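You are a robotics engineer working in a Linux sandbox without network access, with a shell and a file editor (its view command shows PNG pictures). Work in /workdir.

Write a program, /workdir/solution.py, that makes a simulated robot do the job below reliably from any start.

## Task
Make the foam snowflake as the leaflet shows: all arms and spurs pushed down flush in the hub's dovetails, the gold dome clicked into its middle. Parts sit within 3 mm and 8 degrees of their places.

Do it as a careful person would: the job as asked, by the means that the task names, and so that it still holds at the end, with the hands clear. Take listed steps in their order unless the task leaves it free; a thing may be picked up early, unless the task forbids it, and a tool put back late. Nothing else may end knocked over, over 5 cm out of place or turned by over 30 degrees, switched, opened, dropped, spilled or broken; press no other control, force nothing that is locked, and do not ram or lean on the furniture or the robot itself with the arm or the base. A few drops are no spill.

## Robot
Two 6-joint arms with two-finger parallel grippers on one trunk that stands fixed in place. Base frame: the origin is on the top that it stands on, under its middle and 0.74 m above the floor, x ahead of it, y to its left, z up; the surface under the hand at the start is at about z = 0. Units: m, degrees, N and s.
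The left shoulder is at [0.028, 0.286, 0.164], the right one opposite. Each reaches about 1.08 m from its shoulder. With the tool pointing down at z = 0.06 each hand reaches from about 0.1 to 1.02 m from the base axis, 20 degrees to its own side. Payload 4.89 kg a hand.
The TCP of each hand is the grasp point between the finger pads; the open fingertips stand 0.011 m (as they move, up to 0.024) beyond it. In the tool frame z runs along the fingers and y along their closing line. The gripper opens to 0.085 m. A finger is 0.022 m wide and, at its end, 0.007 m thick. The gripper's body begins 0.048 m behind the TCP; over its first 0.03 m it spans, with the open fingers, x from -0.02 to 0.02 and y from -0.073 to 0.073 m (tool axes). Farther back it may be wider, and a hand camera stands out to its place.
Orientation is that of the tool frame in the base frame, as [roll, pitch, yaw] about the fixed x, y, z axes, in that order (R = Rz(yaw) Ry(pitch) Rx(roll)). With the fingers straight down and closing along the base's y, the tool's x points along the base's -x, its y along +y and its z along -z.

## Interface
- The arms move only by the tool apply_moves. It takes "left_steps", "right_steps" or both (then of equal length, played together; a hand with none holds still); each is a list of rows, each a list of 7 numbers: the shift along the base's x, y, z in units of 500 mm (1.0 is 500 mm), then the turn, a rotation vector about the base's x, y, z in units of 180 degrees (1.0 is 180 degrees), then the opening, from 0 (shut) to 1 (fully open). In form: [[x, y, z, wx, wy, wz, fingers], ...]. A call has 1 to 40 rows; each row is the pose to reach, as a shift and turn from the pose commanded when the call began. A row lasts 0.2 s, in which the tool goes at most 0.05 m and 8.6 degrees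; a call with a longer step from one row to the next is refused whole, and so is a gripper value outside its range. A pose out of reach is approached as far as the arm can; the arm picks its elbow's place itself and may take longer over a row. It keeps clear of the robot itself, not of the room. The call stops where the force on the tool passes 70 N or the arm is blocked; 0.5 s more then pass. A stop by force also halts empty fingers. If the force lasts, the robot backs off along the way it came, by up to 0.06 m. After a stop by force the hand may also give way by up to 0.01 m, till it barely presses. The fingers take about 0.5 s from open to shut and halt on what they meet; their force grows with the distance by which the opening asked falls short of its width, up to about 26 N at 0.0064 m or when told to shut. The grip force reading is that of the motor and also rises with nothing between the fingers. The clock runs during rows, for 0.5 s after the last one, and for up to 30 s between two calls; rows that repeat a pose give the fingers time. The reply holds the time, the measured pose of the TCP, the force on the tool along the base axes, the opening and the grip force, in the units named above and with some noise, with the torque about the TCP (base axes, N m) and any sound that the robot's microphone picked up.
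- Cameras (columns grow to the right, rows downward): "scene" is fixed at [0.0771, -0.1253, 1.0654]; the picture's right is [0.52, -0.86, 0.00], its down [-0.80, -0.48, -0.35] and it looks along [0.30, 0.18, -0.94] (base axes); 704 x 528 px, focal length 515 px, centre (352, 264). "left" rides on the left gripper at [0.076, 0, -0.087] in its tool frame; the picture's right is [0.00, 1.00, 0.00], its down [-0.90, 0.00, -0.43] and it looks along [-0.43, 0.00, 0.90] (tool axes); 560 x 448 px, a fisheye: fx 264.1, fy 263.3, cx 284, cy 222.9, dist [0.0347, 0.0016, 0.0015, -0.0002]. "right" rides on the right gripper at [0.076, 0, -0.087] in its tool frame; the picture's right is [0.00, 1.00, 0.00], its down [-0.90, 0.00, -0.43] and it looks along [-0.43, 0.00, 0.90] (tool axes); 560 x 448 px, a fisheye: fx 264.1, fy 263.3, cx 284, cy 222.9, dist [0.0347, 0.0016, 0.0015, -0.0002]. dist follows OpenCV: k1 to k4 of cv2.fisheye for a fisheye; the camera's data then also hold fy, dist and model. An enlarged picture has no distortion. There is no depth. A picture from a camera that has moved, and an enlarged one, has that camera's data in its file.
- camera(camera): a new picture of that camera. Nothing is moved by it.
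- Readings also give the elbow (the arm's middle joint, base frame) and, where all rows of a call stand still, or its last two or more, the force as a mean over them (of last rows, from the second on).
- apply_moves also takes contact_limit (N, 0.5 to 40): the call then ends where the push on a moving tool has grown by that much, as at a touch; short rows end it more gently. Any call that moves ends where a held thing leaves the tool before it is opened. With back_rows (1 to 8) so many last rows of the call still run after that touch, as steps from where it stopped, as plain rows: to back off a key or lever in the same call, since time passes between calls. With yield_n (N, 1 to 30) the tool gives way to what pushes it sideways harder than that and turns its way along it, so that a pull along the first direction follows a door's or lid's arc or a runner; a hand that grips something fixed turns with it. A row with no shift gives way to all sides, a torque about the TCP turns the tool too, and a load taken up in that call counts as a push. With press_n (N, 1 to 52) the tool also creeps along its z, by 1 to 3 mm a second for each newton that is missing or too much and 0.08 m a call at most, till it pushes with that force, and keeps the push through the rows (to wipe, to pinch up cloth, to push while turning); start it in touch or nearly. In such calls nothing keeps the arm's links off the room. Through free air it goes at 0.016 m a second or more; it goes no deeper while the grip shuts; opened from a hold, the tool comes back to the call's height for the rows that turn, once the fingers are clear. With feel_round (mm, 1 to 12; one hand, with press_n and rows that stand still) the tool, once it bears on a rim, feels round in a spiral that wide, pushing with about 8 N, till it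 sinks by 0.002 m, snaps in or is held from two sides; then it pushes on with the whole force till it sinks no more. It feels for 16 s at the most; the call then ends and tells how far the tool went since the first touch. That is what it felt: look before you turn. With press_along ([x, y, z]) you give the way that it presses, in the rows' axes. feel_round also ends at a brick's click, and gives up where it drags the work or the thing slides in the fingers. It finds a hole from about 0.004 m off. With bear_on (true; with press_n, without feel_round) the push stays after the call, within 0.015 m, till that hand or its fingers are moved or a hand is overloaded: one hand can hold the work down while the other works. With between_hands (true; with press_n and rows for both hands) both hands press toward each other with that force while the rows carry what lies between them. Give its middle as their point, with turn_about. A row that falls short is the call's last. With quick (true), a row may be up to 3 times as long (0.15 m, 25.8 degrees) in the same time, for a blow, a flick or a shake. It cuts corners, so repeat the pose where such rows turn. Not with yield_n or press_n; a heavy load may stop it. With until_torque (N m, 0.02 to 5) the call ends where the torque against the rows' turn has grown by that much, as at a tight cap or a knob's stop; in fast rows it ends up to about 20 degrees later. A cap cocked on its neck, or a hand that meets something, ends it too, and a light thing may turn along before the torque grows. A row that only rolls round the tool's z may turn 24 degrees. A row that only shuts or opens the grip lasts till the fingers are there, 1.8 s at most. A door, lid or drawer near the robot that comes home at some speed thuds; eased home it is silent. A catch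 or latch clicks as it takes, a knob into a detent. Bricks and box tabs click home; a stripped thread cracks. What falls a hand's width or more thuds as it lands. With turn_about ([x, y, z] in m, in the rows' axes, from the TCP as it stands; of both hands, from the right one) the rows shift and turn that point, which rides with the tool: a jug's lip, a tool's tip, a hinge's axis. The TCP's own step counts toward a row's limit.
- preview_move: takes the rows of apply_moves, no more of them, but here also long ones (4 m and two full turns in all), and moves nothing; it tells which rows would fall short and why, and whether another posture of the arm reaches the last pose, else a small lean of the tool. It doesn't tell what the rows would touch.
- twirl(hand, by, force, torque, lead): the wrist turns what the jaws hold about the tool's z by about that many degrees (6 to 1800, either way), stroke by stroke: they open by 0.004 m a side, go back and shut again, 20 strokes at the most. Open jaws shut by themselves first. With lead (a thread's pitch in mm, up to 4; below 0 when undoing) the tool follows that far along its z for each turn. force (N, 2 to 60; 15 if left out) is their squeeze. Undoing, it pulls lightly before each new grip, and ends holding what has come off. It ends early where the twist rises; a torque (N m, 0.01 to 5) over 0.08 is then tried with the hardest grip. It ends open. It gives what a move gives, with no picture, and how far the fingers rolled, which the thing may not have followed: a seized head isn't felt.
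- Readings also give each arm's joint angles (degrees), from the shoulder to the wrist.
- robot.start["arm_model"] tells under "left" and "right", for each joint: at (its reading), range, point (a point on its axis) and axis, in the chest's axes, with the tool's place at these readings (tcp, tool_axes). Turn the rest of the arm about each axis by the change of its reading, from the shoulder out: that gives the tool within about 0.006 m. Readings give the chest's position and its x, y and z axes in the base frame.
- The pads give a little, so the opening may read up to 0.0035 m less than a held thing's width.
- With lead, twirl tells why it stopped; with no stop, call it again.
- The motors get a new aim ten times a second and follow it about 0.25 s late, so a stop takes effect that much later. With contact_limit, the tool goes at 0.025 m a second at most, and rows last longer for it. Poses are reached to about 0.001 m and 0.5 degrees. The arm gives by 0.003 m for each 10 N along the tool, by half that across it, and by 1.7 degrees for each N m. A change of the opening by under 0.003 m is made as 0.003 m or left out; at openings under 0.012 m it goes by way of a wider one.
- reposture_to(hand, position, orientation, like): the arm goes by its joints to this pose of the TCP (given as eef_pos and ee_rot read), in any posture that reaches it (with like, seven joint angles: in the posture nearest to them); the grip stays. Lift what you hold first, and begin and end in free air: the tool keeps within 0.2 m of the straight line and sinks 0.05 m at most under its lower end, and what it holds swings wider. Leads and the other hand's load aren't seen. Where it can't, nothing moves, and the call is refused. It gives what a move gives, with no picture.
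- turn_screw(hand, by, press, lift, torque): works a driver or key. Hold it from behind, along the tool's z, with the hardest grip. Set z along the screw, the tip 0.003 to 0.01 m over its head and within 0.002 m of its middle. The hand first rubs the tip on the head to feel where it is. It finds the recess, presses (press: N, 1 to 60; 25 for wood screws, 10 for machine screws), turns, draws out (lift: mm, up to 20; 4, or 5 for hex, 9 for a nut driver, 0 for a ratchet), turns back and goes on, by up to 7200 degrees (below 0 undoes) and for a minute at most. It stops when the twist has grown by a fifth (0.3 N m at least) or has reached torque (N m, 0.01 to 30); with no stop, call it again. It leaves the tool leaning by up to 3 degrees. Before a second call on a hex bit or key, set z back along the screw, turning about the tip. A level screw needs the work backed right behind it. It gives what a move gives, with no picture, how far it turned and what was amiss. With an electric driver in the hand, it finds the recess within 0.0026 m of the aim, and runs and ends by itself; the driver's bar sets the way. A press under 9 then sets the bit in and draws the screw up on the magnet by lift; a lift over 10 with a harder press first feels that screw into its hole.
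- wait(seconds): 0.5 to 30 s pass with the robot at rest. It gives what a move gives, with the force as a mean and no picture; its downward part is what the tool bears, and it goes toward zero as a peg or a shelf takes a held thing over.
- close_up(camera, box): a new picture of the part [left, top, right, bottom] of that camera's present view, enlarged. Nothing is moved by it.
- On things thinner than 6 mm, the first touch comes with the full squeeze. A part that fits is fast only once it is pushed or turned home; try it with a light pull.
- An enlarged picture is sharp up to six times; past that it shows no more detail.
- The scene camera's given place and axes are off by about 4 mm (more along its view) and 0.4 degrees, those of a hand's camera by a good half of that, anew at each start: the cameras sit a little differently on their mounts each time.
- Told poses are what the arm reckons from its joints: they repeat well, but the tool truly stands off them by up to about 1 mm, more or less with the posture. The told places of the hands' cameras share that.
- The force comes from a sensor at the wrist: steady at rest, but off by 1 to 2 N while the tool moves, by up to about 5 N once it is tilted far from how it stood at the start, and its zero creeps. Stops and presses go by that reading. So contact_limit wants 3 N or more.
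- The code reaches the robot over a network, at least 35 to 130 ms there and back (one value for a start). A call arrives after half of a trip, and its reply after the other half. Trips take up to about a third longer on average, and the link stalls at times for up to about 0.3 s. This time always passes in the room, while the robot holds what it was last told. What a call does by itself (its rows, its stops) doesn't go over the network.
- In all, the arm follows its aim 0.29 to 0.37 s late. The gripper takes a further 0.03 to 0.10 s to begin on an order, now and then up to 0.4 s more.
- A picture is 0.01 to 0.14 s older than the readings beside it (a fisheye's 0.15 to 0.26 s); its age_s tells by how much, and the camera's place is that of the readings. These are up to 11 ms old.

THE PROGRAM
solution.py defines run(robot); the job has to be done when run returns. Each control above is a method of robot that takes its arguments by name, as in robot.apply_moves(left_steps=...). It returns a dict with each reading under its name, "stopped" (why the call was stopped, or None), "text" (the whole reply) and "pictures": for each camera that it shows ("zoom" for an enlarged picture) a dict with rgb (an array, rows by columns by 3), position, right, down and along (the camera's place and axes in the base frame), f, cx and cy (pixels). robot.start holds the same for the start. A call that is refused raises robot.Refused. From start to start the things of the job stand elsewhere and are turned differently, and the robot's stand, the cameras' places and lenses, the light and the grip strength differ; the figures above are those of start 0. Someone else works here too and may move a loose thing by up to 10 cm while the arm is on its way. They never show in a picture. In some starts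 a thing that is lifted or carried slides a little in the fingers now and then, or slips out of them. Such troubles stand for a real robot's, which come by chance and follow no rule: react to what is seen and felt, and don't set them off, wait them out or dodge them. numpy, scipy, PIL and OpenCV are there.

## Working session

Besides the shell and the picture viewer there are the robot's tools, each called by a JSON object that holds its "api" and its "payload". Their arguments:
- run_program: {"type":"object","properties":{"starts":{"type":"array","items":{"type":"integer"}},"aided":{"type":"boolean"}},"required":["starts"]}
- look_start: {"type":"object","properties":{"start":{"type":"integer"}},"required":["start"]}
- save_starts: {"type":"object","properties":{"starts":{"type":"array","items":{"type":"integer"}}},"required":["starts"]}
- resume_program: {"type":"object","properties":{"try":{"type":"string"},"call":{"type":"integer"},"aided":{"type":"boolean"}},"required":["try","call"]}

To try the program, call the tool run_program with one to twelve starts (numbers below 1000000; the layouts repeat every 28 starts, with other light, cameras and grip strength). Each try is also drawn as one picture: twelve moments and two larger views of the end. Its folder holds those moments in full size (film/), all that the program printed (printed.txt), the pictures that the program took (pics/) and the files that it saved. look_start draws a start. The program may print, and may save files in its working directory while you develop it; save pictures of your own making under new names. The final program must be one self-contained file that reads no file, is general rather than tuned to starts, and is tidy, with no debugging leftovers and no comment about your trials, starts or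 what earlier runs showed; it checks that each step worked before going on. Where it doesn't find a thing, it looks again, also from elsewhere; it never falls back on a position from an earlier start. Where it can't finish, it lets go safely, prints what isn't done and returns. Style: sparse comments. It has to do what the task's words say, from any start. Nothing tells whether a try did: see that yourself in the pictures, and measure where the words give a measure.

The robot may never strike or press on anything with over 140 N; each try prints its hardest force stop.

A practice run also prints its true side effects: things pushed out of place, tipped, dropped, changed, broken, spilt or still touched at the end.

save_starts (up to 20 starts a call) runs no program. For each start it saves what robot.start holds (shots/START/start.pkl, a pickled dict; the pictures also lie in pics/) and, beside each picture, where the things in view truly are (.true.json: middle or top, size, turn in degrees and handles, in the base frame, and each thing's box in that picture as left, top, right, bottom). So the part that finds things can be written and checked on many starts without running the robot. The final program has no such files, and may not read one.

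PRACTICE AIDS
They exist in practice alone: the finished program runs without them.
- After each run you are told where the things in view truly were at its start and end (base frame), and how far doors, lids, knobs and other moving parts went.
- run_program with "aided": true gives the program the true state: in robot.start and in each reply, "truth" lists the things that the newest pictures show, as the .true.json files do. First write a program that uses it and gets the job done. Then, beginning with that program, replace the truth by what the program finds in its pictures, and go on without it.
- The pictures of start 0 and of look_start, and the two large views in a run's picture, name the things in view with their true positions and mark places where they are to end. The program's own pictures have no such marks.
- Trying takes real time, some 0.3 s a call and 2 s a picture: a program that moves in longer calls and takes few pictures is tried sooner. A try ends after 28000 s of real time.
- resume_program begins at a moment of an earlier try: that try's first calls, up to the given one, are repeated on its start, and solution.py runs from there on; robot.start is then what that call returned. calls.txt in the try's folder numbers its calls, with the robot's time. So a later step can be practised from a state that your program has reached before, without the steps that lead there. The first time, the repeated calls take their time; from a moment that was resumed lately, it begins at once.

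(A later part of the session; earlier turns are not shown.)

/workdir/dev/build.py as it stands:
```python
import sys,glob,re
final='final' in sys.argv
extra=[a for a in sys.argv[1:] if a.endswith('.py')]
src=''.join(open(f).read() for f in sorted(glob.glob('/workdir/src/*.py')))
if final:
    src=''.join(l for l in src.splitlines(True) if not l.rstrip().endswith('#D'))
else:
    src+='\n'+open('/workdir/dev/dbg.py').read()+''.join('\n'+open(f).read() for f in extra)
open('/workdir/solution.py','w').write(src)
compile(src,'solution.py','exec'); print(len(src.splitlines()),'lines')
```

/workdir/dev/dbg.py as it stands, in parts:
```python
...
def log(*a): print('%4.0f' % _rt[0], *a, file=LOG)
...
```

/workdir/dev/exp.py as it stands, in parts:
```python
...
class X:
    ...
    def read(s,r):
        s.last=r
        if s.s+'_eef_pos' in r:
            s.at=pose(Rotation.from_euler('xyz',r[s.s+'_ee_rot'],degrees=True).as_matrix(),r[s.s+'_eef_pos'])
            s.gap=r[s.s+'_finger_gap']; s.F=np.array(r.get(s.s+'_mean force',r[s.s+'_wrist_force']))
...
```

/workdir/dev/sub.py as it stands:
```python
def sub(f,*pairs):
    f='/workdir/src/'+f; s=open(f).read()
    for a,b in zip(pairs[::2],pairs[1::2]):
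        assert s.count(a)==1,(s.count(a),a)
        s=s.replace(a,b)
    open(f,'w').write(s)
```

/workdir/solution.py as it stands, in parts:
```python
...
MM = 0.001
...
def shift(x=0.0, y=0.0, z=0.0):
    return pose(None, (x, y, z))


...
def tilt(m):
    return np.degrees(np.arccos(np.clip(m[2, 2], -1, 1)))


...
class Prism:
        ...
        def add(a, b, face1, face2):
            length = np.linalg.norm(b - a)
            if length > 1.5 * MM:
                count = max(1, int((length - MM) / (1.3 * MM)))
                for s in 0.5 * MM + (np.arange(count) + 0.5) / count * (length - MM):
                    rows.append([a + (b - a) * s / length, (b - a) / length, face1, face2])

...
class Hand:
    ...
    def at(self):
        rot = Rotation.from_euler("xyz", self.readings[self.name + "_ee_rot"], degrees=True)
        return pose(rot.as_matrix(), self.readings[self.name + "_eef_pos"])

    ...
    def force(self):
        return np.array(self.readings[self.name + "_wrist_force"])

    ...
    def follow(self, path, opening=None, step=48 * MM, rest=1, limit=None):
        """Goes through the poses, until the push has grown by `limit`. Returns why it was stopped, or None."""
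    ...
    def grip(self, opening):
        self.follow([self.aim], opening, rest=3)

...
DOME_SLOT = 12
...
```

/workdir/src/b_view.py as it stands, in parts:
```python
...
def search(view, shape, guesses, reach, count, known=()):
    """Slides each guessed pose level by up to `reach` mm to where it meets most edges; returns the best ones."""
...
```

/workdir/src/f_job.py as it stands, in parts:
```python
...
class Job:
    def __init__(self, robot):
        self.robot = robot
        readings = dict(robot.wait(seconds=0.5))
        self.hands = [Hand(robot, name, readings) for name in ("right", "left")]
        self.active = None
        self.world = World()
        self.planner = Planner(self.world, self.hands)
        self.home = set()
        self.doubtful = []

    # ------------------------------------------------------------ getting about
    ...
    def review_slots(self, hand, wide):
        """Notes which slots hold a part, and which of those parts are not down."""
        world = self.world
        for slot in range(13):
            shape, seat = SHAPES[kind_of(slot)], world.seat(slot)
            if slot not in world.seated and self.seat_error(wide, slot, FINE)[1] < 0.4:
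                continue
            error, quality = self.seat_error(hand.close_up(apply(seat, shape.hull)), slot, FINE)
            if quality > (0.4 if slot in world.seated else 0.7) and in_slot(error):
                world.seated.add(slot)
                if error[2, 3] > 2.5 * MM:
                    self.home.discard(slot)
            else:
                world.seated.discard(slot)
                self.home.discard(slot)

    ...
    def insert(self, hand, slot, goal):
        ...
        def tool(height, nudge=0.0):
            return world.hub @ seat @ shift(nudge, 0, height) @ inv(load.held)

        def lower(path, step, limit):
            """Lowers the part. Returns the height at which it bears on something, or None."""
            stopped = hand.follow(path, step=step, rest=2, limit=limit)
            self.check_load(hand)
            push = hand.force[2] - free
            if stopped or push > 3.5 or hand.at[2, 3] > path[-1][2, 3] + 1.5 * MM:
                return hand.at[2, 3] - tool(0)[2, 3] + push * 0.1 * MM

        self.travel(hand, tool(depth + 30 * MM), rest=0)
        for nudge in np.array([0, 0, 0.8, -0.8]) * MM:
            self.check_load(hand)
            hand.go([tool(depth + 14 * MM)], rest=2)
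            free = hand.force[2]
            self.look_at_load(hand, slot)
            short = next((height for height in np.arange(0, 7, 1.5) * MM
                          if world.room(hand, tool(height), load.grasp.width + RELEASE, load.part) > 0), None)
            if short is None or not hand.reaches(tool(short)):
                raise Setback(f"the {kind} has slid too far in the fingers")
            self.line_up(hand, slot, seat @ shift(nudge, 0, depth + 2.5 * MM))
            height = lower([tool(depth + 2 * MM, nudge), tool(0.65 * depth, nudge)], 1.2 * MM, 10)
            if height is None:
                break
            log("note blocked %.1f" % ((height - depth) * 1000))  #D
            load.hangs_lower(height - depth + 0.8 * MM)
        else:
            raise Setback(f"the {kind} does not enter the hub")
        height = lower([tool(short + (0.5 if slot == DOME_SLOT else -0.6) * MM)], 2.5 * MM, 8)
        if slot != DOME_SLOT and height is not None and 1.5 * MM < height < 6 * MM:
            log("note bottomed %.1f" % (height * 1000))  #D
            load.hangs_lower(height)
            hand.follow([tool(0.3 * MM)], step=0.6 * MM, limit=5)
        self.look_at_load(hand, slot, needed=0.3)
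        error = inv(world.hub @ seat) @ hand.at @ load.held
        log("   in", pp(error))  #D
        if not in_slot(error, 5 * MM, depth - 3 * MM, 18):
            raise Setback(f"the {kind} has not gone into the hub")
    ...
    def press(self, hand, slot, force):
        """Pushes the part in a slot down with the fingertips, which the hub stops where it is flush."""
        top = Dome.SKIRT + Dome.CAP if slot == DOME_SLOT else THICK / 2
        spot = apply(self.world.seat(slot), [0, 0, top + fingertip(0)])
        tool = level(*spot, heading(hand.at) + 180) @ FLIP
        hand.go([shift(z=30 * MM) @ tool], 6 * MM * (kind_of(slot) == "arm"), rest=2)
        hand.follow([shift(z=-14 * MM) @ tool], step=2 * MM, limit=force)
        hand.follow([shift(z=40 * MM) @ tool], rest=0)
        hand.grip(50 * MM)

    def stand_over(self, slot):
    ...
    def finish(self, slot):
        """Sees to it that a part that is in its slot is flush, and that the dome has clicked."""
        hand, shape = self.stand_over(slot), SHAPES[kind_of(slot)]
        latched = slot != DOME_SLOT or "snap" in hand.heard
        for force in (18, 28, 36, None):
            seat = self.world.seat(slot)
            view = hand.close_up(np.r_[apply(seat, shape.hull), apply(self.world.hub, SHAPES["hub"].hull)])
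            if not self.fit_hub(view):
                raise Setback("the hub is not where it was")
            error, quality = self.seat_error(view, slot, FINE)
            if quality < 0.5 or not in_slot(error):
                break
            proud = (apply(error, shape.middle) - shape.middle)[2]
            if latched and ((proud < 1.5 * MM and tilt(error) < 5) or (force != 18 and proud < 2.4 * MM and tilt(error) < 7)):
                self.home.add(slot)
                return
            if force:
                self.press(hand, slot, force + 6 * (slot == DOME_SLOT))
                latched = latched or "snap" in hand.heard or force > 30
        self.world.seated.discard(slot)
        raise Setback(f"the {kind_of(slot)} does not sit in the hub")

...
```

```bash
cd /workdir; sed -n 535,600p runs/023_start83/log.txt | cut -c1-200 | grep -v " pic "; echo ......; sed -n 985,1100p runs/023_start83/log.txt | cut -c1-200 | grep -v " pic "
```

```text
 446    mv r [ 330.1 -240.   239.4] err [-0.1  -0.18  0.6  -0.    0.1   0.1 ] F [-0.2  0.4  0.7] gap 0.0 
 446 identify arm [237.71 -54.98  28.  ] 0.15 [219.03 -37.19  30.21] rpy [  6.09  -3.07 102.41]TRUE [323. -63.  22.] yaw 177 tilt 0 seen-true [-103.97   25.81    8.21]
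 450    mv r [ 489.9 -199.5  260. ] err [ 0.1   0.32  0.   -0.    0.   -0.3 ] F [-0.4  0.   0.7] gap 0.0 
 454    mv r [ 350.1 -599.6  340.4] err [-0.1  0.4 -0.4 -0.2 -0.   0.1] F [ 0.  -0.2  0.7] gap 0.0 
 460    mv l [289.1 160.6 239.6] err [ 0.9   0.42  0.4   0.2  -0.   -0.2 ] F [-0.1 -0.2  0. ] gap 0.0 
 460 identify arm [237.71 -15.31  28.  ] 0.00 
 460 identify arm [370.44 386.58  28.  ] 0.90 [369.16 381.61  22.  ] rpy [ 0.    0.   84.83]TRUE [367. 381.  22.] yaw 85 tilt 0 seen-true [2.16 0.61 0.  ]
 460 survey [0, 2, 6, 8, 10] ['spur', 'arm', 'arm', 'arm', 'arm', 'arm', 'dome', 'arm'] missing []
 466    mv l [349.4 599.7 339.7] err [ 0.6 -0.3  0.3  0.3 -0.  -0.2] F [-0.3 -0.5  0.1] gap 0.0 
 466 PLAN right spur [348.92 -17.87  20.  ] rpy [90.   0.  65.5] slot None lean 0 roll 90 w 20 skew 15 [ 383.96 -149.87   20.  ] rpy [90.  0.  0.]
 471    mv r [347.5 -20.8  99.4] err [ 0.22  0.14  0.14  0.1  -0.2   0.1 ] F [ 0.1 -0.8  0.7] gap 44.8 
 471    again spur [ 0.59 -0.96  0.49] rpy [0.18 0.11 5.3 ] TRUE [350. -18.  20.] yaw 66 tilt 90 seen-true [-0.44  0.42  0.24] 0.88
 473    mv r [348.5 -20.1  70. ] err [-0.13 -0.14 -0.46  0.1  -0.2   0.2 ] F [-0.7 -0.6  0.7] gap 39.6 
 475    mv r [347.9 -20.6  39.3] err [ 0.46  0.37  0.24  0.1  -0.2   0.2 ] F [-0.1 -0.4  1.3] gap 39.6 
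 477    mv r [347.9 -20.6  39.4] err [ 0.46  0.37  0.14  0.1  -0.2   0.2 ] F [-0.1  0.   1.5] gap 12.0 
 478    mv r [347.9 -20.5  89.6] err [ 0.37  0.39 -0.06  0.1  -0.2   0.2 ] F [-0.6 -0.5  0.4] gap 12.0 
 482    mv r [ 393.5 -150.2   89.1] err [ 0.06 -0.33  0.27  0.    0.   -0.1 ] F [ 0.1 -0.4  1.3] gap 12.0 
 486    mv r [ 394.  -149.9   39.6] err [-0.44 -0.03 -0.23 -0.   -0.1  -0.1 ] F [ 0.  -0.2  1.2] gap 12.0 stopped in row 14 (right hand): the force on the tool changed by as much as was asked; the
 487    mv r [ 394.  -149.9   39.6] err [0. 0. 0. 0. 0. 0.] F [-0.1 -0.3  0.9] gap 28.4 
 489    mv r [ 393.7 -149.9   74.6] err [ 0.24  0.   -0.    0.    0.    0.  ] F [-0.2  0.   0.5] gap 28.4 
 490    mv r [ 393.7 -149.9   74.6] err [ 0.24  0.   -0.    0.    0.    0.  ] F [ 0.  -0.2  0.6] gap 50.4 
 490 PLAN right spur [ 396.96 -149.87   20.  ] rpy [90.  0.  0.] slot None lean 25 roll 22 w 54 skew 0 [ 417.01 -142.93   27.13] rpy [22.  0. 90.]
 499    mv r [ 396.8 -178.4   92.6] err [-0.17 -0.16 -0.49 -0.17  0.1  -0.27] F [ 0.3 -0.2  0.5] gap 68.5 
 499    again spur [-0.66 -1.2  -0.06] rpy [ 0.05 -0.12  5.45] TRUE [ 397. -150.   20.] yaw 0 tilt 90 seen-true [-0.76  0.16  0.03] 1.00
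 500    mv r [ 395.3 -165.4   64.4] err [-0.34 -0.91  0.54 -0.13 -0.1   0.07] F [ 0.2 -0.3  1.2] gap 68.5 
 502    mv r [ 396.3 -152.7   37.6] err [-0.16  0.07  0.2  -0.13 -0.    0.07] F [ 0.2 -0.7  0.8] gap 68.5 
 503    mv r [ 396.2 -153.1   38.5] err [-0.14 -0.03 -0.79  0.07  0.1   0.07] F [-0.4 -0.4  4.5] gap 33.2 
 505    mv r [ 395.7 -167.5   84.5] err [-0.09 -0.5   0.03  0.07  0.    0.07] F [ 0.1 -0.4  0.5] gap 33.2 
 505 note DROP spur
 511    mv r [ 377.1 -130.4   77.8] err [-0.05 -0.47 -0.16  0.1   0.1  -0.  ] F [-0.6 -1.6  1.8] gap 0.0 
 512    mv r [ 377.1 -130.4   77.8] err [-0.05 -0.47 -0.16  0.1   0.1  -0.  ] F [-0.7 -1.7  1.8] gap 0.0 
 512 SETBACK the spur slipped out of the fingers
 513    mv r [ 372.1 -130.6   82.8] err [ 0.26 -0.21  0.13  0.    0.    0.  ] F [-0.6 -1.7  1.6] gap 0.0 
 516    mv r [426.6  79.8 250.2] err [ 0.36 -0.75 -0.2  -0.    0.    0.1 ] F [-0.3  0.   0.1] gap 85.3 
 516    hub [376.47  80.58  22.34] rpy [ 0.16  0.02 -3.36] TRUE [377.  80.  22.] yaw -93 tilt 0 seen-true [-0.53  0.58  0.34] 0.87
 516    seat 0 [-0.39  0.08  1.52] rpy [ 0.42  1.78 -0.38] TRUE [446.  76.  22.] yaw -4 tilt 0 seen-true [-0.95  0.55  1.44] 0.69
 516    seat 1 [-0.6  -0.09 -1.46] rpy [ 0.1  -1.13 -0.01]  0.06
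 516    seat 2 [-0.25 -0.27  1.19] rpy [-0.14  0.87 -2.73] TRUE [416. 138.  22.] yaw 54 tilt 0 seen-true [-0.93 -0.42  1.49] 0.80
 516    seat 3 [-0.18  0.16 -0.03] rpy [-0.29 -0.41 -0.16]  0.03
 516    seat 4 [-0.18  0.03 -0.49] rpy [-0.16 -0.29 -0.45]  0.14
 516    seat 5 [-0.22  0.04 -0.02] rpy [-0.47 -0.42 -0.24]  0.08
 516    seat 6 [ 0.67 -0.13  3.28] rpy [ 0.57  2.79 -1.27] TRUE [307.  85.  22.] yaw 175 tilt 0 seen-true [-0.14  0.06  3.01] 0.81
 516    seat 7 [-0.12  0.02 -0.29] rpy [ 0.04 -0.46 -0.06]  0.08
 516    seat 8 [-0.54 -0.51  1.3 ] rpy [ 0.05  0.45 -3.12] TRUE [338.  23.  22.] yaw -126 tilt 0 seen-true [-0.23  0.99  1.38] 0.84
 516    seat 9 [-0.01 -0.63 -0.19] rpy [ 0.87 -0.12 -2.84]  0.06
 516    seat 10 [-0.6  -0.13  1.12] rpy [0.06 0.3  0.43] TRUE [408.  18.  22.] yaw -63 tilt 0 seen-true [-0.84  1.33  1.22] 0.90
 516    seat 11 [-0.08 -0.12 -0.32] rpy [ 0.25 -0.25  0.24]  0.08
 516    seat 12 [0.01 0.   0.03] rpy [-0.  0.  0.]  0.00
 520    mv r [289.8  -0.1 239.4] err [ 0.2  -0.28  0.6  -0.1   0.1  -0.2 ] F [-0.1 -0.1  0.9] gap 0.0 
......
 877    mv r [376.3  79.2  92.6] err [ 0.13  0.06  0.19 -0.01  0.02 -0.25] F [0.2 0.3 0.4] gap 51.7 
 879    mv r [376.3  79.3  92.4] err [ 0.09  0.15  0.39 -0.01  0.02 -0.25] F [0.1 0.3 0.5] gap 51.7 
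 879    hub [376.48  79.99  21.94] rpy [ 0.11  0.04 -3.36] TRUE [377.  80.  22.] yaw -93 tilt 0 seen-true [-0.52 -0.01 -0.06] 0.91
 879    seat 12 [ 0.06 -0.18  1.35] rpy [0.12 0.14 0.  ] TRUE [378.  80.  39.] yaw 102 tilt 0 seen-true [-1.44 -0.24  0.29] 0.90
 880    mv r [376.3  79.7 107.8] err [ 0.28 -0.06  0.47  0.    0.1  -0.5 ] F [0.  0.1 0.9] gap 0.0 
 885    mv r [376.5  80.2  77.6] err [ -0.13   0.29 -13.33   0.     0.1   -0.5 ] F [-0.3 -0.1  2.7] gap 0.0 stopped in row 23 (right hand): the force on the tool changed by as much as was asked; the h
 886    mv r [376.2  79.3 117.9] err [ 0.55 -0.37  0.37 -0.2  -0.4   0.1 ] F [0.1 0.  0.7] gap 0.0 
 888    mv r [376.2  79.1 117.8] err [ 0.64 -0.55  0.47 -0.2  -0.4   0.1 ] F [0.1 0.1 0.5] gap 50.0 
 888    hub [376.61  80.03  21.83] rpy [ 0.1   0.01 -3.37] TRUE [377.  80.  22.] yaw -93 tilt 0 seen-true [-0.39  0.03 -0.17] 0.90
 888    seat 12 [-0.26 -0.26  0.07] rpy [ 0.11  0.11 -0.  ] TRUE [377.  80.  38.] yaw 102 tilt 0 seen-true [-0.65 -0.26 -0.1 ] 0.89
 890    mv r [426.5  79.6 249.7] err [ 0.11 -0.43  0.3  -0.2  -0.4   0.1 ] F [-0.1 -0.1  0.7] gap 84.8 
 890    hub [376.52  80.72  22.63] rpy [-0.05 -0.13 -3.36] TRUE [377.  80.  22.] yaw -93 tilt 0 seen-true [-0.48  0.72  0.63] 0.90
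 890    seat 0 [-0.39  0.09  1.2 ] rpy [ 0.42  1.55 -0.47] TRUE [446.  76.  22.] yaw -4 tilt 0 seen-true [-0.89  0.67  1.63] 0.76
 890    seat 1 [ 0.36  0.1  -0.06] rpy [ 0.27  0.26 -0.23] TRUE [460. 122.  22.] yaw 27 tilt 0 seen-true [-0.82  0.13  0.55] 0.92
 890    seat 2 [-0.39 -0.36  1.37] rpy [ 0.02  0.91 -2.66] TRUE [416. 138.  22.] yaw 54 tilt 0 seen-true [-0.9  -0.44  1.82] 0.85
 890    seat 3 [-0.62  0.38  0.32] rpy [ 0.15 -0.1   0.23] TRUE [382. 172.  22.] yaw 87 tilt 0 seen-true [-0.64  0.07  0.93] 0.94
 890    seat 4 [-0.04  0.02  2.33] rpy [-0.12  0.88 -0.03] TRUE [346. 143.  22.] yaw 117 tilt 0 seen-true [-0.45 -0.56  2.63] 0.79
 890    seat 5 [ 0.32  0.18 -0.07] rpy [ 0.02 -0.25  0.12] TRUE [300. 131.  22.] yaw 147 tilt 0 seen-true [-0.81  0.32  0.49] 0.90
 890    seat 6 [ 0.7  -0.02  3.22] rpy [-0.15  2.77 -1.2 ] TRUE [307.  84.  22.] yaw 176 tilt 0 seen-true [-0.12  1.1   3.06] 0.79
 890    seat 7 [0.67 0.09 0.58] rpy [-0.36  0.06 -0.12] TRUE [294.  38.  22.] yaw -153 tilt 0 seen-true [-0.4   1.11  1.02] 0.86
 890    seat 8 [-0.27 -0.42  0.63] rpy [-0.17  0.83 -3.12] TRUE [338.  23.  22.] yaw -126 tilt 0 seen-true [-0.26  0.87  1.03] 0.77
 890    seat 9 [-0.05  0.12  0.44] rpy [-0.12  0.31  0.36] TRUE [372. -12.  22.] yaw -93 tilt 0 seen-true [-0.53  0.8   0.95] 0.93
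 890    seat 10 [-0.53 -0.24  0.85] rpy [0.08 0.75 0.54] TRUE [408.  18.  22.] yaw -63 tilt 0 seen-true [-0.84  1.38  1.43] 0.87
 890    seat 11 [ 0.4  -0.11 -0.58] rpy [-0.02  0.32 -0.05] TRUE [455.  29.  22.] yaw -33 tilt 0 seen-true [-1.3   0.73  0.07] 0.90
 890    seat 12 [-0.07 -0.14 -0.73] rpy [ 0.   -0.01  0.  ] TRUE [377.  80.  38.] yaw 102 tilt 0 seen-true [-0.6   0.59 -0.1 ] 1.00
 898    mv r [ 350.  -600.   339.1] err [ 0.   0.   0.9 -0.2 -0.6  0.2] F [0.2 0.3 0.9] gap 84.8 
 901    mv l [427.7 332.8 212.1] err [-0.81 -0.41  0.12 -0.03  0.43  0.34] F [-0.3 -0.1  0.2] gap 50.4 
 905    mv l [300.5  85.2  82.3] err [0.09 0.03 0.15 0.05 0.17 0.24] F [-0.6 -0.2  0. ] gap 50.0 
 905    hub [377.49  80.09  21.76] rpy [-0.04  0.19 -3.37] TRUE [377.  80.  22.] yaw -93 tilt 0 seen-true [ 0.49  0.09 -0.24] 0.94
 905    seat 6 [ 0.4  -0.22  2.06] rpy [-0.11  0.99 -1.16] TRUE [307.  84.  22.] yaw 176 tilt 0 seen-true [1.15 0.66 1.83] 0.90
 906    mv l [321.5  83.9  86.2] err [-0.13 -0.49  0.07 -0.1   0.4   0.1 ] F [-0.6 -0.4  0. ] gap 0.0 
 911    mv l [321.9  83.7  55.8] err [  0.28  -0.32 -13.53  -0.     0.4    0.1 ] F [-0.2 -0.4  1.4] gap 0.0 stopped in row 21 (left hand): the force on the tool changed by as much as was asked; the 
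 912    mv l [320.7  83.5  96.4] err [-0.91 -0.04 -0.13  0.   -0.3   0.1 ] F [-0.8 -0.3  0. ] gap 0.0 
 914    mv l [320.8  83.5  96.4] err [-0.81 -0.05 -0.13  0.   -0.4   0.1 ] F [-0.6  0.  -0.3] gap 50.4 
 914    hub [377.5   80.08  22.07] rpy [-0.05  0.19 -3.37] TRUE [377.  80.  22.] yaw -93 tilt 0 seen-true [0.5  0.08 0.07] 0.94
 914    seat 6 [0.25 0.19 2.04] rpy [ 2.38  0.77 -1.18] TRUE [307.  84.  22.] yaw 176 tilt 0 seen-true [1.29 0.24 2.16] 0.80
 917    mv l [372.9  77.8 173. ] err [-0.85 -0.05  0.2   0.1  -0.5   0.34] F [-0.8 -0.1 -0.1] gap 85.3 
 921    mv l [427.9  79.7 249.6] err [-0.4  -0.38  0.4   0.   -0.3  -0.  ] F [-0.8 -0.2 -0.2] gap 85.3 
 921    hub [378.38  80.68  22.43] rpy [ 0.1  -0.31 -3.4 ] TRUE [377.  80.  22.] yaw -93 tilt 0 seen-true [1.38 0.68 0.43] 0.85
 921    seat 0 [-0.5   0.36  1.31] rpy [ 1.77  1.   -0.53] TRUE [446.  76.  22.] yaw -4 tilt 0 seen-true [0.85 0.86 1.88] 0.72
 921    seat 1 [0.3  0.19 0.16] rpy [ 0.28  0.23 -0.23] TRUE [460. 122.  22.] yaw 27 tilt 0 seen-true [0.97 0.1  0.96] 0.93
 921    seat 2 [-0.22 -0.24  1.13] rpy [ 0.09  0.7  -2.61] TRUE [416. 138.  22.] yaw 54 tilt 0 seen-true [ 0.98 -0.28  1.7 ] 0.82
 921    seat 3 [-0.45  0.37 -0.04] rpy [ 0.04 -0.06  0.24] TRUE [382. 172.  22.] yaw 87 tilt 0 seen-true [1.29 0.2  0.58] 0.87
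 921    seat 4 [ 0.13 -0.04  1.78] rpy [-0.03  0.94 -0.03] TRUE [346. 143.  22.] yaw 117 tilt 0 seen-true [ 1.41 -0.4   1.92] 0.77
 921    seat 5 [ 0.38  0.14 -0.06] rpy [ 0.08 -0.12  0.04] TRUE [300. 131.  22.] yaw 147 tilt 0 seen-true [1.08 0.45 0.09] 0.85
 921    seat 6 [ 0.85 -0.03  3.  ] rpy [ 0.55  2.42 -1.21] TRUE [307.  84.  22.] yaw 176 tilt 0 seen-true [1.57 1.13 2.5 ] 0.80
 921    seat 7 [ 0.79 -0.01  0.1 ] rpy [-0.31 -0.06 -0.14] TRUE [294.  38.  22.] yaw -153 tilt 0 seen-true [1.28 1.17 0.05] 0.87
 921    seat 8 [-0.27  0.01  0.19] rpy [ 2.31  0.6  -3.18] TRUE [338.  23.  22.] yaw -126 tilt 0 seen-true [1.9  0.63 0.18] 0.84
 921    seat 9 [-0.02  0.16  0.25] rpy [-0.06  0.19  0.34] TRUE [372. -12.  22.] yaw -93 tilt 0 seen-true [1.29 0.75 0.39] 0.88
 921    seat 10 [-0.59 -0.11  0.87] rpy [0.12 0.68 0.44] TRUE [408.  18.  22.] yaw -63 tilt 0 seen-true [1.03 1.42 1.22] 0.87
 921    seat 11 [ 0.45 -0.02 -0.7 ] rpy [-0.03  0.22 -0.07] TRUE [455.  29.  22.] yaw -33 tilt 0 seen-true [ 0.61  0.69 -0.06] 0.90
 921    seat 12 [-0.17 -0.08 -0.64] rpy [ 0.    0.03 -0.  ] TRUE [377.  80.  38.] yaw 102 tilt 0 seen-true [ 1.12  0.59 -0.21] 1.00
 926    mv l [357.6  77.8 165.6] err [-0.31 -0.29  0.26  0.1  -0.1  -0.11] F [-0.2 -0.1  0.4] gap 50.4 
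 930    mv l [301.9  84.8  82. ] err [-0.16  0.32  0.01 -0.   -0.21  0.1 ] F [-0.5 -0.3  0.6] gap 50.4 
 930    hub [377.61  79.99  21.87] rpy [-0.02  0.19 -3.39] TRUE [377.  80.  22.] yaw -93 tilt 0 seen-true [ 0.61 -0.01 -0.13] 0.94
 930    seat 6 [ 0.46 -0.18  1.97] rpy [ 0.16  1.05 -1.2 ] TRUE [307.  84.  22.] yaw 176 tilt 0 seen-true [1.21 0.55 1.82] 0.89
 931    mv l [321.8  82.8  86. ] err [ 0.11  0.51  0.37  0.1   0.1  -0.  ] F [-0.8  0.   0. ] gap 0.0 
 936    mv l [321.1  83.   54.4] err [ -0.6    0.35 -12.03   0.1    0.1   -0.  ] F [-2.3  1.5  7.2] gap 0.0 stopped in row 22 (left hand): the force on the tool changed by as much as was asked; the 
 937    mv l [322.1  83.7  94.4] err [ 0.35 -0.41  1.97 -0.3  -0.3  -0.  ] F [-0.6 -0.2 -0.2] gap 0.0 
 939    mv l [322.1  83.6  94.4] err [ 0.36 -0.31  1.97 -0.2  -0.3  -0.  ] F [-0.7 -0.1  0. ] gap 50.0 
 939    hub [377.75  80.24  22.1 ] rpy [-0.05  0.21 -3.36] TRUE [377.  80.  22.] yaw -93 tilt 0 seen-true [0.75 0.24 0.1 ] 0.95
 939    seat 6 [ 0.12 -0.36  2.16] rpy [-1.16  0.84 -1.23] TRUE [307.  84.  22.] yaw 176 tilt 0 seen-true [1.69 0.93 2.33] 0.80
 942    mv l [373.8  79.1 171. ] err [ 0.27  0.04  1.5  -0.15 -0.3   0.03] F [-1.1 -0.5 -0.3] gap 84.8 
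 946    mv l [428.2  80.3 248.6] err [-0.45  0.06  1.4   0.   -0.4   0.2 ] F [-0.6 -0.3 -0.2] gap 84.8 
 946    hub [378.27  80.7   22.49] rpy [ 0.11 -0.32 -3.38] TRUE [377.  80.  22.] yaw -93 tilt 0 seen-true [1.27 0.7  0.49] 0.86
 946    seat 0 [-0.58  0.27  1.38] rpy [ 1.66  1.38 -0.47] TRUE [446.  76.  22.] yaw -4 tilt 0 seen-true [0.67 0.82 1.95] 0.75
 946    seat 1 [ 0.36  0.13 -0.01] rpy [ 0.29  0.22 -0.22] TRUE [460. 122.  22.] yaw 27 tilt 0 seen-true [0.94 0.12 0.88] 0.93
 946    seat 2 [-0.21 -0.3   0.92] rpy [ 0.11  0.71 -2.62] TRUE [416. 138.  22.] yaw 54 tilt 0 seen-true [ 0.91 -0.28  1.56] 0.85
 946    seat 3 [-0.5   0.35  0.02] rpy [ 0.07 -0.1   0.24] TRUE [382. 172.  22.] yaw 87 tilt 0 seen-true [1.16 0.17 0.75] 0.88
 946    seat 4 [0.11 0.   2.13] rpy [-0.08  0.86 -0.02] TRUE [346. 143.  22.] yaw 117 tilt 0 seen-true [ 1.25 -0.43  2.34] 0.79
 946    seat 5 [0.26 0.1  0.26] rpy [ 0.05 -0.13  0.05] TRUE [300. 131.  22.] yaw 147 tilt 0 seen-true [1.07 0.4  0.47] 0.84
```

```bash
cd /workdir; cat > dev/t16.py <<'E'
import glob,re,numpy as np
def nums(s): return [float(x) for x in re.findall(r'-?\d+\.?\d*(?:e-?\d+)?',s)]
P=[];D=[]
for f in sorted(glob.glob('runs/0[12]*/log.txt')):
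    L=open(f).read().splitlines(); kind=None
    for i,l in enumerate(L):
        w=l.split()
        if len(w)<2: continue
        if w[1]=='PLAN': kind=w[3]
        if w[1]=='seat': slot=int(w[2]); seat=l
        if w[1]=='mv' and 'stopped' in l:
            e=nums(re.search(r'err \[(.*?)\]',l).group(1)); F=nums(re.search(r'F \[(.*?)\]',l).group(1)); g=float(re.search(r'gap (\S+)',l).group(1))
            if g<7 and -18<e[2]<-6 and 'changed by as much' in l: P.append((f[5:16],slot,-e[2]-14,F[2],nums(seat)[4]))
        if w[1]=='in' and kind=='dome':
            m=[x for x in L[i-6:i] if ' mv ' in x][-2:]
            D.append((f[5:16],[ (nums(re.search(r'err \[(.*?)\]',x).group(1))[2],nums(re.search(r'F \[(.*?)\]',x).group(1))[2],'stopped' in x) for x in m],nums(l)[3]))
for p in P: print(p[0],p[1],'%.2f F %.1f felt %.2f seen %.2f'%(p[2],p[3],p[2]+0.25*p[3],p[4]))
for d in D: print(d)
E
python dev/t16.py; grep -c "note blocked" runs/019*/log.txt runs/022*/log.txt runs/023*/log.txt | grep -v ":0"
```

```text
014_start22 8 -1.83 F 6.2 felt -0.28 seen 0.74
014_start22 7 -4.28 F 4.5 felt -3.15 seen 1.78
014_start22 1 -4.13 F 4.2 felt -3.08 seen 2.24
014_start22 11 -4.06 F 3.7 felt -3.14 seen 1.83
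014_start22 12 -0.72 F 1.4 felt -0.37 seen 1.47
015_start10 12 0.25 F 2.4 felt 0.85 seen 1.40
015_start16 6 -0.07 F 1.5 felt 0.30 seen 1.26
015_start16 6 -0.18 F 1.6 felt 0.22 seen 1.12
015_start16 6 0.12 F 1.1 felt 0.39 seen 0.85
017_start2/ 12 -0.60 F 3.3 felt 0.23 seen 1.22
017_start25 12 -0.74 F 2.0 felt -0.24 seen 1.54
017_start9/ 12 -0.66 F 2.9 felt 0.06 seen 1.58
018_start28 12 0.00 F 2.0 felt 0.50 seen 1.52
018_start29 10 0.34 F 1.5 felt 0.71 seen 1.40
018_start29 12 -0.42 F 2.9 felt 0.31 seen 1.56
018_start31 12 -0.34 F 3.0 felt 0.41 seen 1.66
018_start42 12 -0.32 F 2.0 felt 0.18 seen 1.61
018_start44 12 -0.59 F 2.0 felt -0.09 seen 1.48
018_start46 12 -0.48 F 2.7 felt 0.19 seen 1.72
018_start49 4 -1.19 F 7.7 felt 0.74 seen 1.77
018_start49 12 -0.04 F 2.5 felt 0.59 seen 1.33
018_start55 12 -0.17 F 1.7 felt 0.26 seen 1.60
019_start32 12 -0.76 F 2.5 felt -0.13 seen 1.34
019_start33 12 -0.49 F 2.3 felt 0.08 seen 1.59
019_start34 12 -0.16 F 1.9 felt 0.31 seen 1.41
019_start35 12 -0.10 F 1.6 felt 0.30 seen 1.31
019_start36 12 -0.39 F 2.3 felt 0.18 seen 1.69
019_start39 12 -0.22 F 2.3 felt 0.35 seen 1.56
019_start40 12 -0.53 F 2.3 felt 0.05 seen 1.42
019_start41 12 -0.82 F 1.6 felt -0.42 seen 1.41
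019_start43 12 -0.69 F 2.3 felt -0.11 seen 1.47
019_start45 12 -0.08 F 2.8 felt 0.62 seen 1.48
019_start47 2 0.45 F 1.4 felt 0.80 seen 2.38
019_start47 12 -0.27 F 2.1 felt 0.26 seen 1.48
019_start48 12 -0.36 F 1.8 felt 0.09 seen 1.49
020_start32 10 -1.34 F 5.8 felt 0.11 seen 1.58
020_start32 12 -0.61 F 3.0 felt 0.14 seen 0.75
021_start32 12 -0.51 F 2.9 felt 0.22 seen 1.11
022_start51 12 -0.30 F 2.3 felt 0.27 seen 0.80
022_start54 12 -0.03 F 2.9 felt 0.70 seen 1.65
022_start56 12 -0.02 F 1.7 felt 0.41 seen 1.56
022_start57 12 -0.49 F 2.4 felt 0.11 seen 1.47
022_start59 12 -0.54 F 2.2 felt 0.01 seen 1.52
022_start60 12 -0.21 F 2.0 felt 0.29 seen 1.51
022_start61 12 0.38 F 2.3 felt 0.96 seen 0.34
023_start30 12 -0.17 F 2.4 felt 0.43 seen 1.47
023_start58 12 -0.95 F 1.5 felt -0.57 seen 1.41
023_start66 12 0.07 F 1.8 felt 0.52 seen 1.48
023_start72 12 -0.47 F 2.4 felt 0.13 seen 1.44
023_start77 10 -0.92 F 3.0 felt -0.17 seen 1.49
023_start77 12 -1.26 F 2.0 felt -0.76 seen 1.66
023_start80 12 -0.29 F 1.3 felt 0.04 seen 1.48
023_start81 12 -0.13 F 2.2 felt 0.42 seen 0.43
023_start83 6 -1.61 F 7.2 felt 0.19 seen 1.83
023_start83 6 -1.23 F 3.7 felt -0.31 seen 2.02
023_start83 12 -0.67 F 2.7 felt 0.01 seen 1.35
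023_start83 6 -0.47 F 1.4 felt -0.12 seen 2.06
023_start83 6 -1.97 F 7.2 felt -0.17 seen 1.97
023_start83 6 -1.07 F 1.3 felt -0.75 seen 1.85
023_start83 6 -1.01 F 3.1 felt -0.23 seen 2.08
023_start83 6 -0.64 F 1.9 felt -0.17 seen 1.99
023_start83 6 -0.57 F 1.5 felt -0.20 seen 2.05
023_start83 6 -0.97 F 5.5 felt 0.40 seen 1.97
023_start83 6 -0.76 F 1.2 felt -0.46 seen 1.97
023_start83 6 -0.68 F 1.2 felt -0.38 seen 2.06
023_start83 6 -0.90 F 1.5 felt -0.53 seen 2.09
023_start83 6 -0.98 F 4.8 felt 0.22 seen 2.10
023_start83 6 -1.20 F 5.4 felt 0.15 seen 1.97
023_start83 6 -1.28 F 5.6 felt 0.12 seen 2.06
023_start83 6 -0.64 F 1.5 felt -0.27 seen 2.06
('014_start22', [(0.63, -0.6, False), (-1.07, 3.1, False)], 1.71)
('015_start10', [(0.27, 0.5, False), (-0.93, 2.8, False)], 1.55)
('017_start2/', [(-0.48, 1.5, False), (-0.89, 3.2, False)], 1.54)
('017_start25', [(0.41, -0.4, False), (-1.29, 2.8, False)], 1.75)
('017_start9/', [(0.34, -0.1, False), (-1.35, 4.1, False)], 1.75)
('018_start28', [(-0.01, 0.0, False), (-0.6, 2.8, False)], 1.21)
('018_start29', [(-0.12, 0.3, False), (-0.32, 2.0, False)], 0.74)
('018_start31', [(0.22, 0.8, False), (-1.09, 4.4, False)], 1.21)
('018_start42', [(-0.17, 0.1, False), (-0.67, 2.6, False)], 1.39)
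('018_start44', [(-0.06, -0.3, False), (-0.86, 2.3, False)], 1.35)
('018_start46', [(-0.06, 0.8, False), (-0.66, 2.3, False)], 1.19)
('018_start49', [(0.32, 0.8, False), (-0.07, 1.0, False)], 0.6)
('018_start55', [(0.03, -0.8, False), (-0.67, 2.0, False)], 1.11)
('019_start32', [(0.47, 0.7, False), (-0.43, 3.3, False)], 0.82)
('019_start33', [(-0.21, 0.4, False), (0.2, 0.6, False)], 0.29)
('019_start34', [(-0.43, -0.3, False), (-0.53, 2.1, False)], 0.98)
('019_start35', [(-0.19, 0.3, False), (-0.78, 2.4, False)], 1.13)
('019_start36', [(0.14, 0.6, False), (-0.86, 2.8, False)], 1.52)
('019_start39', [(0.32, 0.6, False), (-0.07, 0.3, False)], 0.63)
('019_start40', [(0.45, 0.1, False), (-1.15, 4.3, False)], 1.73)
('019_start41', [(0.47, -0.5, False), (-0.93, 2.9, False)], 1.4)
('019_start43', [(-0.39, -0.5, False), (-0.88, 3.4, False)], 1.46)
('019_start45', [(0.37, 0.6, False), (-1.03, 3.4, False)], 1.72)
('019_start47', [(-0.35, 0.3, False), (-0.94, 1.9, False)], 1.43)
('019_start48', [(-0.04, 0.3, False), (-0.14, -0.2, False)], 0.59)
('020_start32', [(0.66, 0.0, False), (-0.34, 1.8, False)], 0.87)
('021_start32', [(-0.07, 1.3, False), (-1.96, 4.7, False)], 2.58)
('022_start51', [(0.17, 1.1, False), (-1.13, 4.3, False)], 1.61)
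('022_start54', [(-0.36, 1.6, False), (-0.66, 3.3, False)], 1.48)
('022_start56', [(0.28, 0.0, False), (-1.02, 3.6, False)], 1.55)
('022_start57', [(-0.2, 0.9, False), (-0.39, 0.8, False)], 0.66)
('022_start59', [(0.09, 0.9, False), (-0.71, 3.4, False)], 1.15)
('022_start60', [(0.08, -0.2, False), (-0.52, -0.4, False)], 0.95)
('023_start30', [(0.17, 0.5, False), (-0.43, 2.9, False)], 1.12)
('023_start58', [(0.06, 0.0, False), (-0.94, 2.2, False)], 1.55)
('023_start66', [(-0.48, -0.3, False), (-0.68, 2.5, False)], 1.34)
('023_start72', [(0.58, 0.6, False), (-0.82, 3.2, False)], 1.52)
('023_start77', [(-0.3, 0.3, False), (0.0, 0.1, False)], 0.43)
('023_start80', [(0.4, 0.3, False), (-0.4, 1.1, False)], 0.94)
('023_start83', [(0.19, 1.0, False), (-1.01, 3.6, False)], 1.56)
```

```bash
cd /workdir; sed -n 340,356p runs/023_start81/log.txt | cut -c1-260; echo ...; sed -n 672,692p runs/023_start81/log.txt | cut -c1-260
```

```text
 348 PLAN left spur [177.08 407.37  22.  ] rpy [ 0.    0.   95.42] slot None lean 36 roll 0 w 54 skew 0 [314.03 340.37  22.  ] rpy [0. 0. 0.]
 354    mv l [218.8 411.5  87.7] err [-0.16 -0.17 -0.59 -0.03 -0.    0.1 ] F [-0.1 -0.7  0.4] gap 67.5 
 354    pic 93 l (560, 560)
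 354    again spur [ 0.48  1.91 -0.23] rpy [0.34 0.29 0.14] TRUE [176. 407.  22.] yaw 96 tilt 0 seen-true [-0.9   0.67 -0.3 ] 0.97
 354 PLAN left spur [175.61 407.72  22.  ] rpy [ 0.    0.   95.56] slot None lean 48 roll 0 w 54 skew 0 [314.03 340.37  22.  ] rpy [0. 0. 0.]
 358    mv l [236.9 412.7  95.2] err [ 0.53 -0.08 -0.34  0.12 -0.06  0.27] F [-1.1 -1.3 -0.2] gap 67.5 
 362    mv l [229.8 413.   77.6] err [-0.    0.01 -0.18  0.23  0.1  -0.03] F [-0.8 -0.9  0. ] gap 67.5 
 362    pic 94 l (560, 560)
 362    again spur [-0.55  0.97 -0.21] rpy [-0.08  0.2  -0.14] TRUE [176. 407.  22.] yaw 96 tilt 0 seen-true [-1.27  0.08 -0.26] 0.96
 363    mv l [207.1 410.   57.8] err [ 0.04 -0.15 -0.54  0.03  0.1   0.15] F [-0.4 -0.8  0.2] gap 67.5 
 365    mv l [184.6 408.2  36.9] err [-0.39  0.18  0.21 -0.04  0.1   0.22] F [-0.5 -1.7 -0.4] gap 67.5 
 367    mv l [184.8 408.1  37.3] err [-0.22  0.06 -0.2  -0.04  0.1   0.22] F [ 0.1 -1.4 -0.3] gap 33.3 
 368    mv l [184.8 408.1  37.3] err [-11.37   0.06  44.84  -0.04   0.1    0.22] F [-0.4 -1.5  0.2] gap 33.3 
 368 SETBACK the arm fell short
 370    mv l [220.2 411.   69.2] err [ 0.02 -0.42 -0.04  0.1  -0.    0.  ] F [-1.4 -1.  -0.6] gap 33.3 
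 373    mv l [238.5 482.5  75.7] err [-0.06 -0.23  0.03  0.25 -0.1  -0.13] F [-0.8 -2.3  0.1] gap 33.3 
 376    mv l [216.1 495.7  37.8] err [ 0.32  0.   -0.32  0.17 -0.1  -0.07] F [-1.  -1.6 -0.3] gap 33.3 
...
 671    mv r [326.8  54.7  73.7] err [ 0.25 -0.32  0.02  0.24  0.1  -0.24] F [ 0.1 -0.9  0. ] gap 25.2 
 673    mv r [326.9  54.5  74.1] err [ 0.05 -0.22 -0.37  0.24  0.1  -0.24] F [ 0.1 -1.   0.2] gap 50.4 
 673    pic 184 r (560, 560)
 673    hub [327.16 129.26  21.85] rpy [ 0.1  -0.14  0.05] TRUE [327. 130.  22.] yaw -90 tilt 0 seen-true [ 0.16 -0.74 -0.15] 0.88
 673    seat 9 [-0.1   0.23  0.64] rpy [-0.15  0.29  0.25] TRUE [327.  37.  22.] yaw -90 tilt 0 seen-true [0.62 0.25 0.15] 0.92
 682    mv r [ 350.1 -600.3  339.9] err [-0.1 -0.3  0.1  0.1  0.1 -0.1] F [ 0.4 -0.5 -0.2] gap 50.4 
 682 PLAN left arm [163.19 320.63  29.24] rpy [106.07  20.19  95.41] slot None lean 21 roll 55 w 20 skew 0 [345.08 329.19  39.69] rpy [ 55.   0. 120.]
 687    mv l [187.  275.3 118.8] err [ 0.59 -0.07 -0.28 -0.11 -0.19 -0.21] F [-0.5 -0.4 -0.6] gap 45.1 
 687    pic 185 l (560, 560)
 687    again arm [ 0.05  0.1  -1.88] rpy [-2.84 -1.03  3.5 ] TRUE [240. 401.  22.] yaw 91 tilt 0 seen-true [-77.44 -79.56   9.64] 0.45
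 687    pic 186 l (448, 560)
 687    pic 187 l (560, 560)
 687 identify arm [163.19 320.63  29.24] 0.19 [129.56 352.43  43.69] rpy [ -18.01   -1.28 -105.98]TRUE [240. 401.  22.] yaw 91 tilt 0 seen-true [-110.44  -48.57   21.69]
 687    pic 188 l (560, 560)
 687    pic 189 l (560, 560)
 687 identify arm [145.81 247.2   28.  ] 0.15 [106.   212.05  24.72] rpy [ 3.04 18.68 83.52]TRUE [247. 176.  22.] yaw 150 tilt 0 seen-true [-141.     36.05    2.72]
 687    pic 190 l (560, 560)
 687 identify arm [154.23 365.41  28.  ] 0.15 [131.76 376.38  30.19] rpy [-2.18 17.29 36.33]TRUE [240. 401.  22.] yaw 91 tilt 0 seen-true [-108.24  -24.62    8.19]
 687 SETBACK the arm is not where it was
 692    mv l [188.3 274.7 120.6] err [-0.04  0.79 -0.16  0.1   0.    0.  ] F [-0.5 -0.9 -0.5] gap 45.1 
 696    mv l [377.8 129.5 249.7] err [-0.64  0.24  0.3  -0.   -0.1  -0.2 ] F [0.  1.  0.1] gap 85.1 
```

```bash
cd /workdir; cat dev/sub.py; cat > /tmp/e1.py <<'E'
import sys; sys.path.insert(0,'/workdir/dev')
from sub import sub
sub('f_job.py',
"""        self.home = set()
        self.doubtful = []
""","""        self.home = set()  # the slots whose part is known to be down
        self.rechecked = set()
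        self.doubtful = []
""",
"""                if error[2, 3] > 2.5 * MM:
                    self.home.discard(slot)
""","""                if error[2, 3] > (5 if slot in self.rechecked else 2.5) * MM:
                    self.home.discard(slot)
                    self.rechecked.add(slot)
""",
"""            if height is None:
                break
            log("note blocked %.1f" % ((height - depth) * 1000))  #D
""","""            if height is None:
                height = lower([tool(short + (0.5 if slot == DOME_SLOT else -0.6) * MM)], 2.5 * MM, 8)
                if height is None or height < 0.6 * depth:
                    break
            log("note blocked %.1f" % ((height - depth) * 1000))  #D
""",
"""        height = lower([tool(short + (0.5 if slot == DOME_SLOT else -0.6) * MM)], 2.5 * MM, 8)
        if slot != DOME_SLOT and""","""        if slot != DOME_SLOT and""",
'''        """Pushes the part in a slot down with the fingertips, which the hub stops where it is flush."""
''','''        """Pushes the part in a slot down with the fingertips. Returns how far above its seat they were stopped."""
''',
"""        hand.follow([shift(z=-14 * MM) @ tool], step=2 * MM, limit=force)
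        hand.follow([shift(z=40 * MM) @ tool], rest=0)
        hand.grip(50 * MM)
""","""        free = hand.force[2]
        hand.follow([shift(z=-14 * MM) @ tool], step=2 * MM, limit=force)
        height = hand.at[2, 3] - tool[2, 3] + (hand.force[2] - free) * 0.25 * MM
        log("note felt %.1f" % (height * 1000))  #D
        hand.follow([shift(z=40 * MM) @ tool], rest=0)
        hand.grip(50 * MM)
        return height
""",
"""        latched = slot != DOME_SLOT or "snap" in hand.heard
""","""        latched, felt_down = slot != DOME_SLOT or "snap" in hand.heard, False
""",
"""            if latched and ((proud < 1.5 * MM and tilt(error) < 5) or (force != 18 and proud < 2.4 * MM and tilt(error) < 7)):
""","""            most, steepest = (4.5 * MM, 7) if felt_down else (1.5 * MM, 5)
            if latched and proud < most and tilt(error) < steepest:
""",
"""                self.press(hand, slot, force + 6 * (slot == DOME_SLOT))
""","""                felt_down = self.press(hand, slot, force + 6 * (slot == DOME_SLOT)) < 1.6 * MM
""")
E
python /tmp/e1.py; python dev/build.py final; awk 'length>120{print FILENAME": "FNR": "length}' solution.py; grep -v '#D$' src/*.py | awk -F: '{l=$0; sub(/^[^:]*:/,"",l); if(length(l)>120) print $0}'
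```

```text
def sub(f,*pairs):
    f='/workdir/src/'+f; s=open(f).read()
    for a,b in zip(pairs[::2],pairs[1::2]):
        assert s.count(a)==1,(s.count(a),a)
        s=s.replace(a,b)
    open(f,'w').write(s)
1581 lines
solution.py: 464: 122
solution.py: 527: 125
solution.py: 590: 123
solution.py: 922: 123
solution.py: 1025: 125
solution.py: 1086: 125
solution.py: 1139: 122
solution.py: 1222: 128
solution.py: 1226: 141
solution.py: 1529: 127
solution.py: 1578: 123
src/b_view.py:        contrast = (cv2.filter2D(white, -1, inner / inner.sum()) - cv2.filter2D(white, -1, ring / ring.sum())) * self.free
src/c_hand.py:HOUSING = [Box((-20, -73, -48), (20, 73, -100)), Box((-40, -40, -90), (40, 40, -185)), Box((-58, -25, -86), (103, 25, -135))]
src/c_hand.py:        return pose(np.column_stack([out, np.cross(along, out), along]), [*(wrist + self.TOOL_LENGTH * along)[:2], height])
src/e_plan.py:        return (all(hand.reaches(at, max(grasp.opening, LOOK_OPENING)) for at in (tool, backed(tool, HOVER), lifted(tool)))
src/e_plan.py:        """The lowest way between two poses that is clear for the hand and for its load, a part with its pose in the hand."""
src/f_job.py:        hand.go(self.planner.route(hand, hand.at, goal, wide, hand.load and (hand.load.part, hand.load.held)), opening, rest)
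src/f_job.py:                at, quality = max((fit(view, shape, at, COARSE, (at, HUB_SPREAD)) for _, at in found), key=lambda r: r[1])
src/f_job.py:            found = [at for score, at in search(wide, shape, ways_to_lie(kind, spot, leaning), reach, 6, known) if score > 0.25]
src/f_job.py:                view = hand.close_up(apply(found[0], shape.middle) + Box((-50, -50, -10), (50, 50, 10)).hull * (1 if kind == "arm" else 0.7))
src/f_job.py:        if part not in self.world.loose or distance > 10 * MM or angle > 12 or not self.planner.can_take(hand, part, grasp, 0):
src/f_job.py:            print("Not done, still to be seated:", ", ".join(f"{count} {kind}" for kind, count in undone.items() if count))
```

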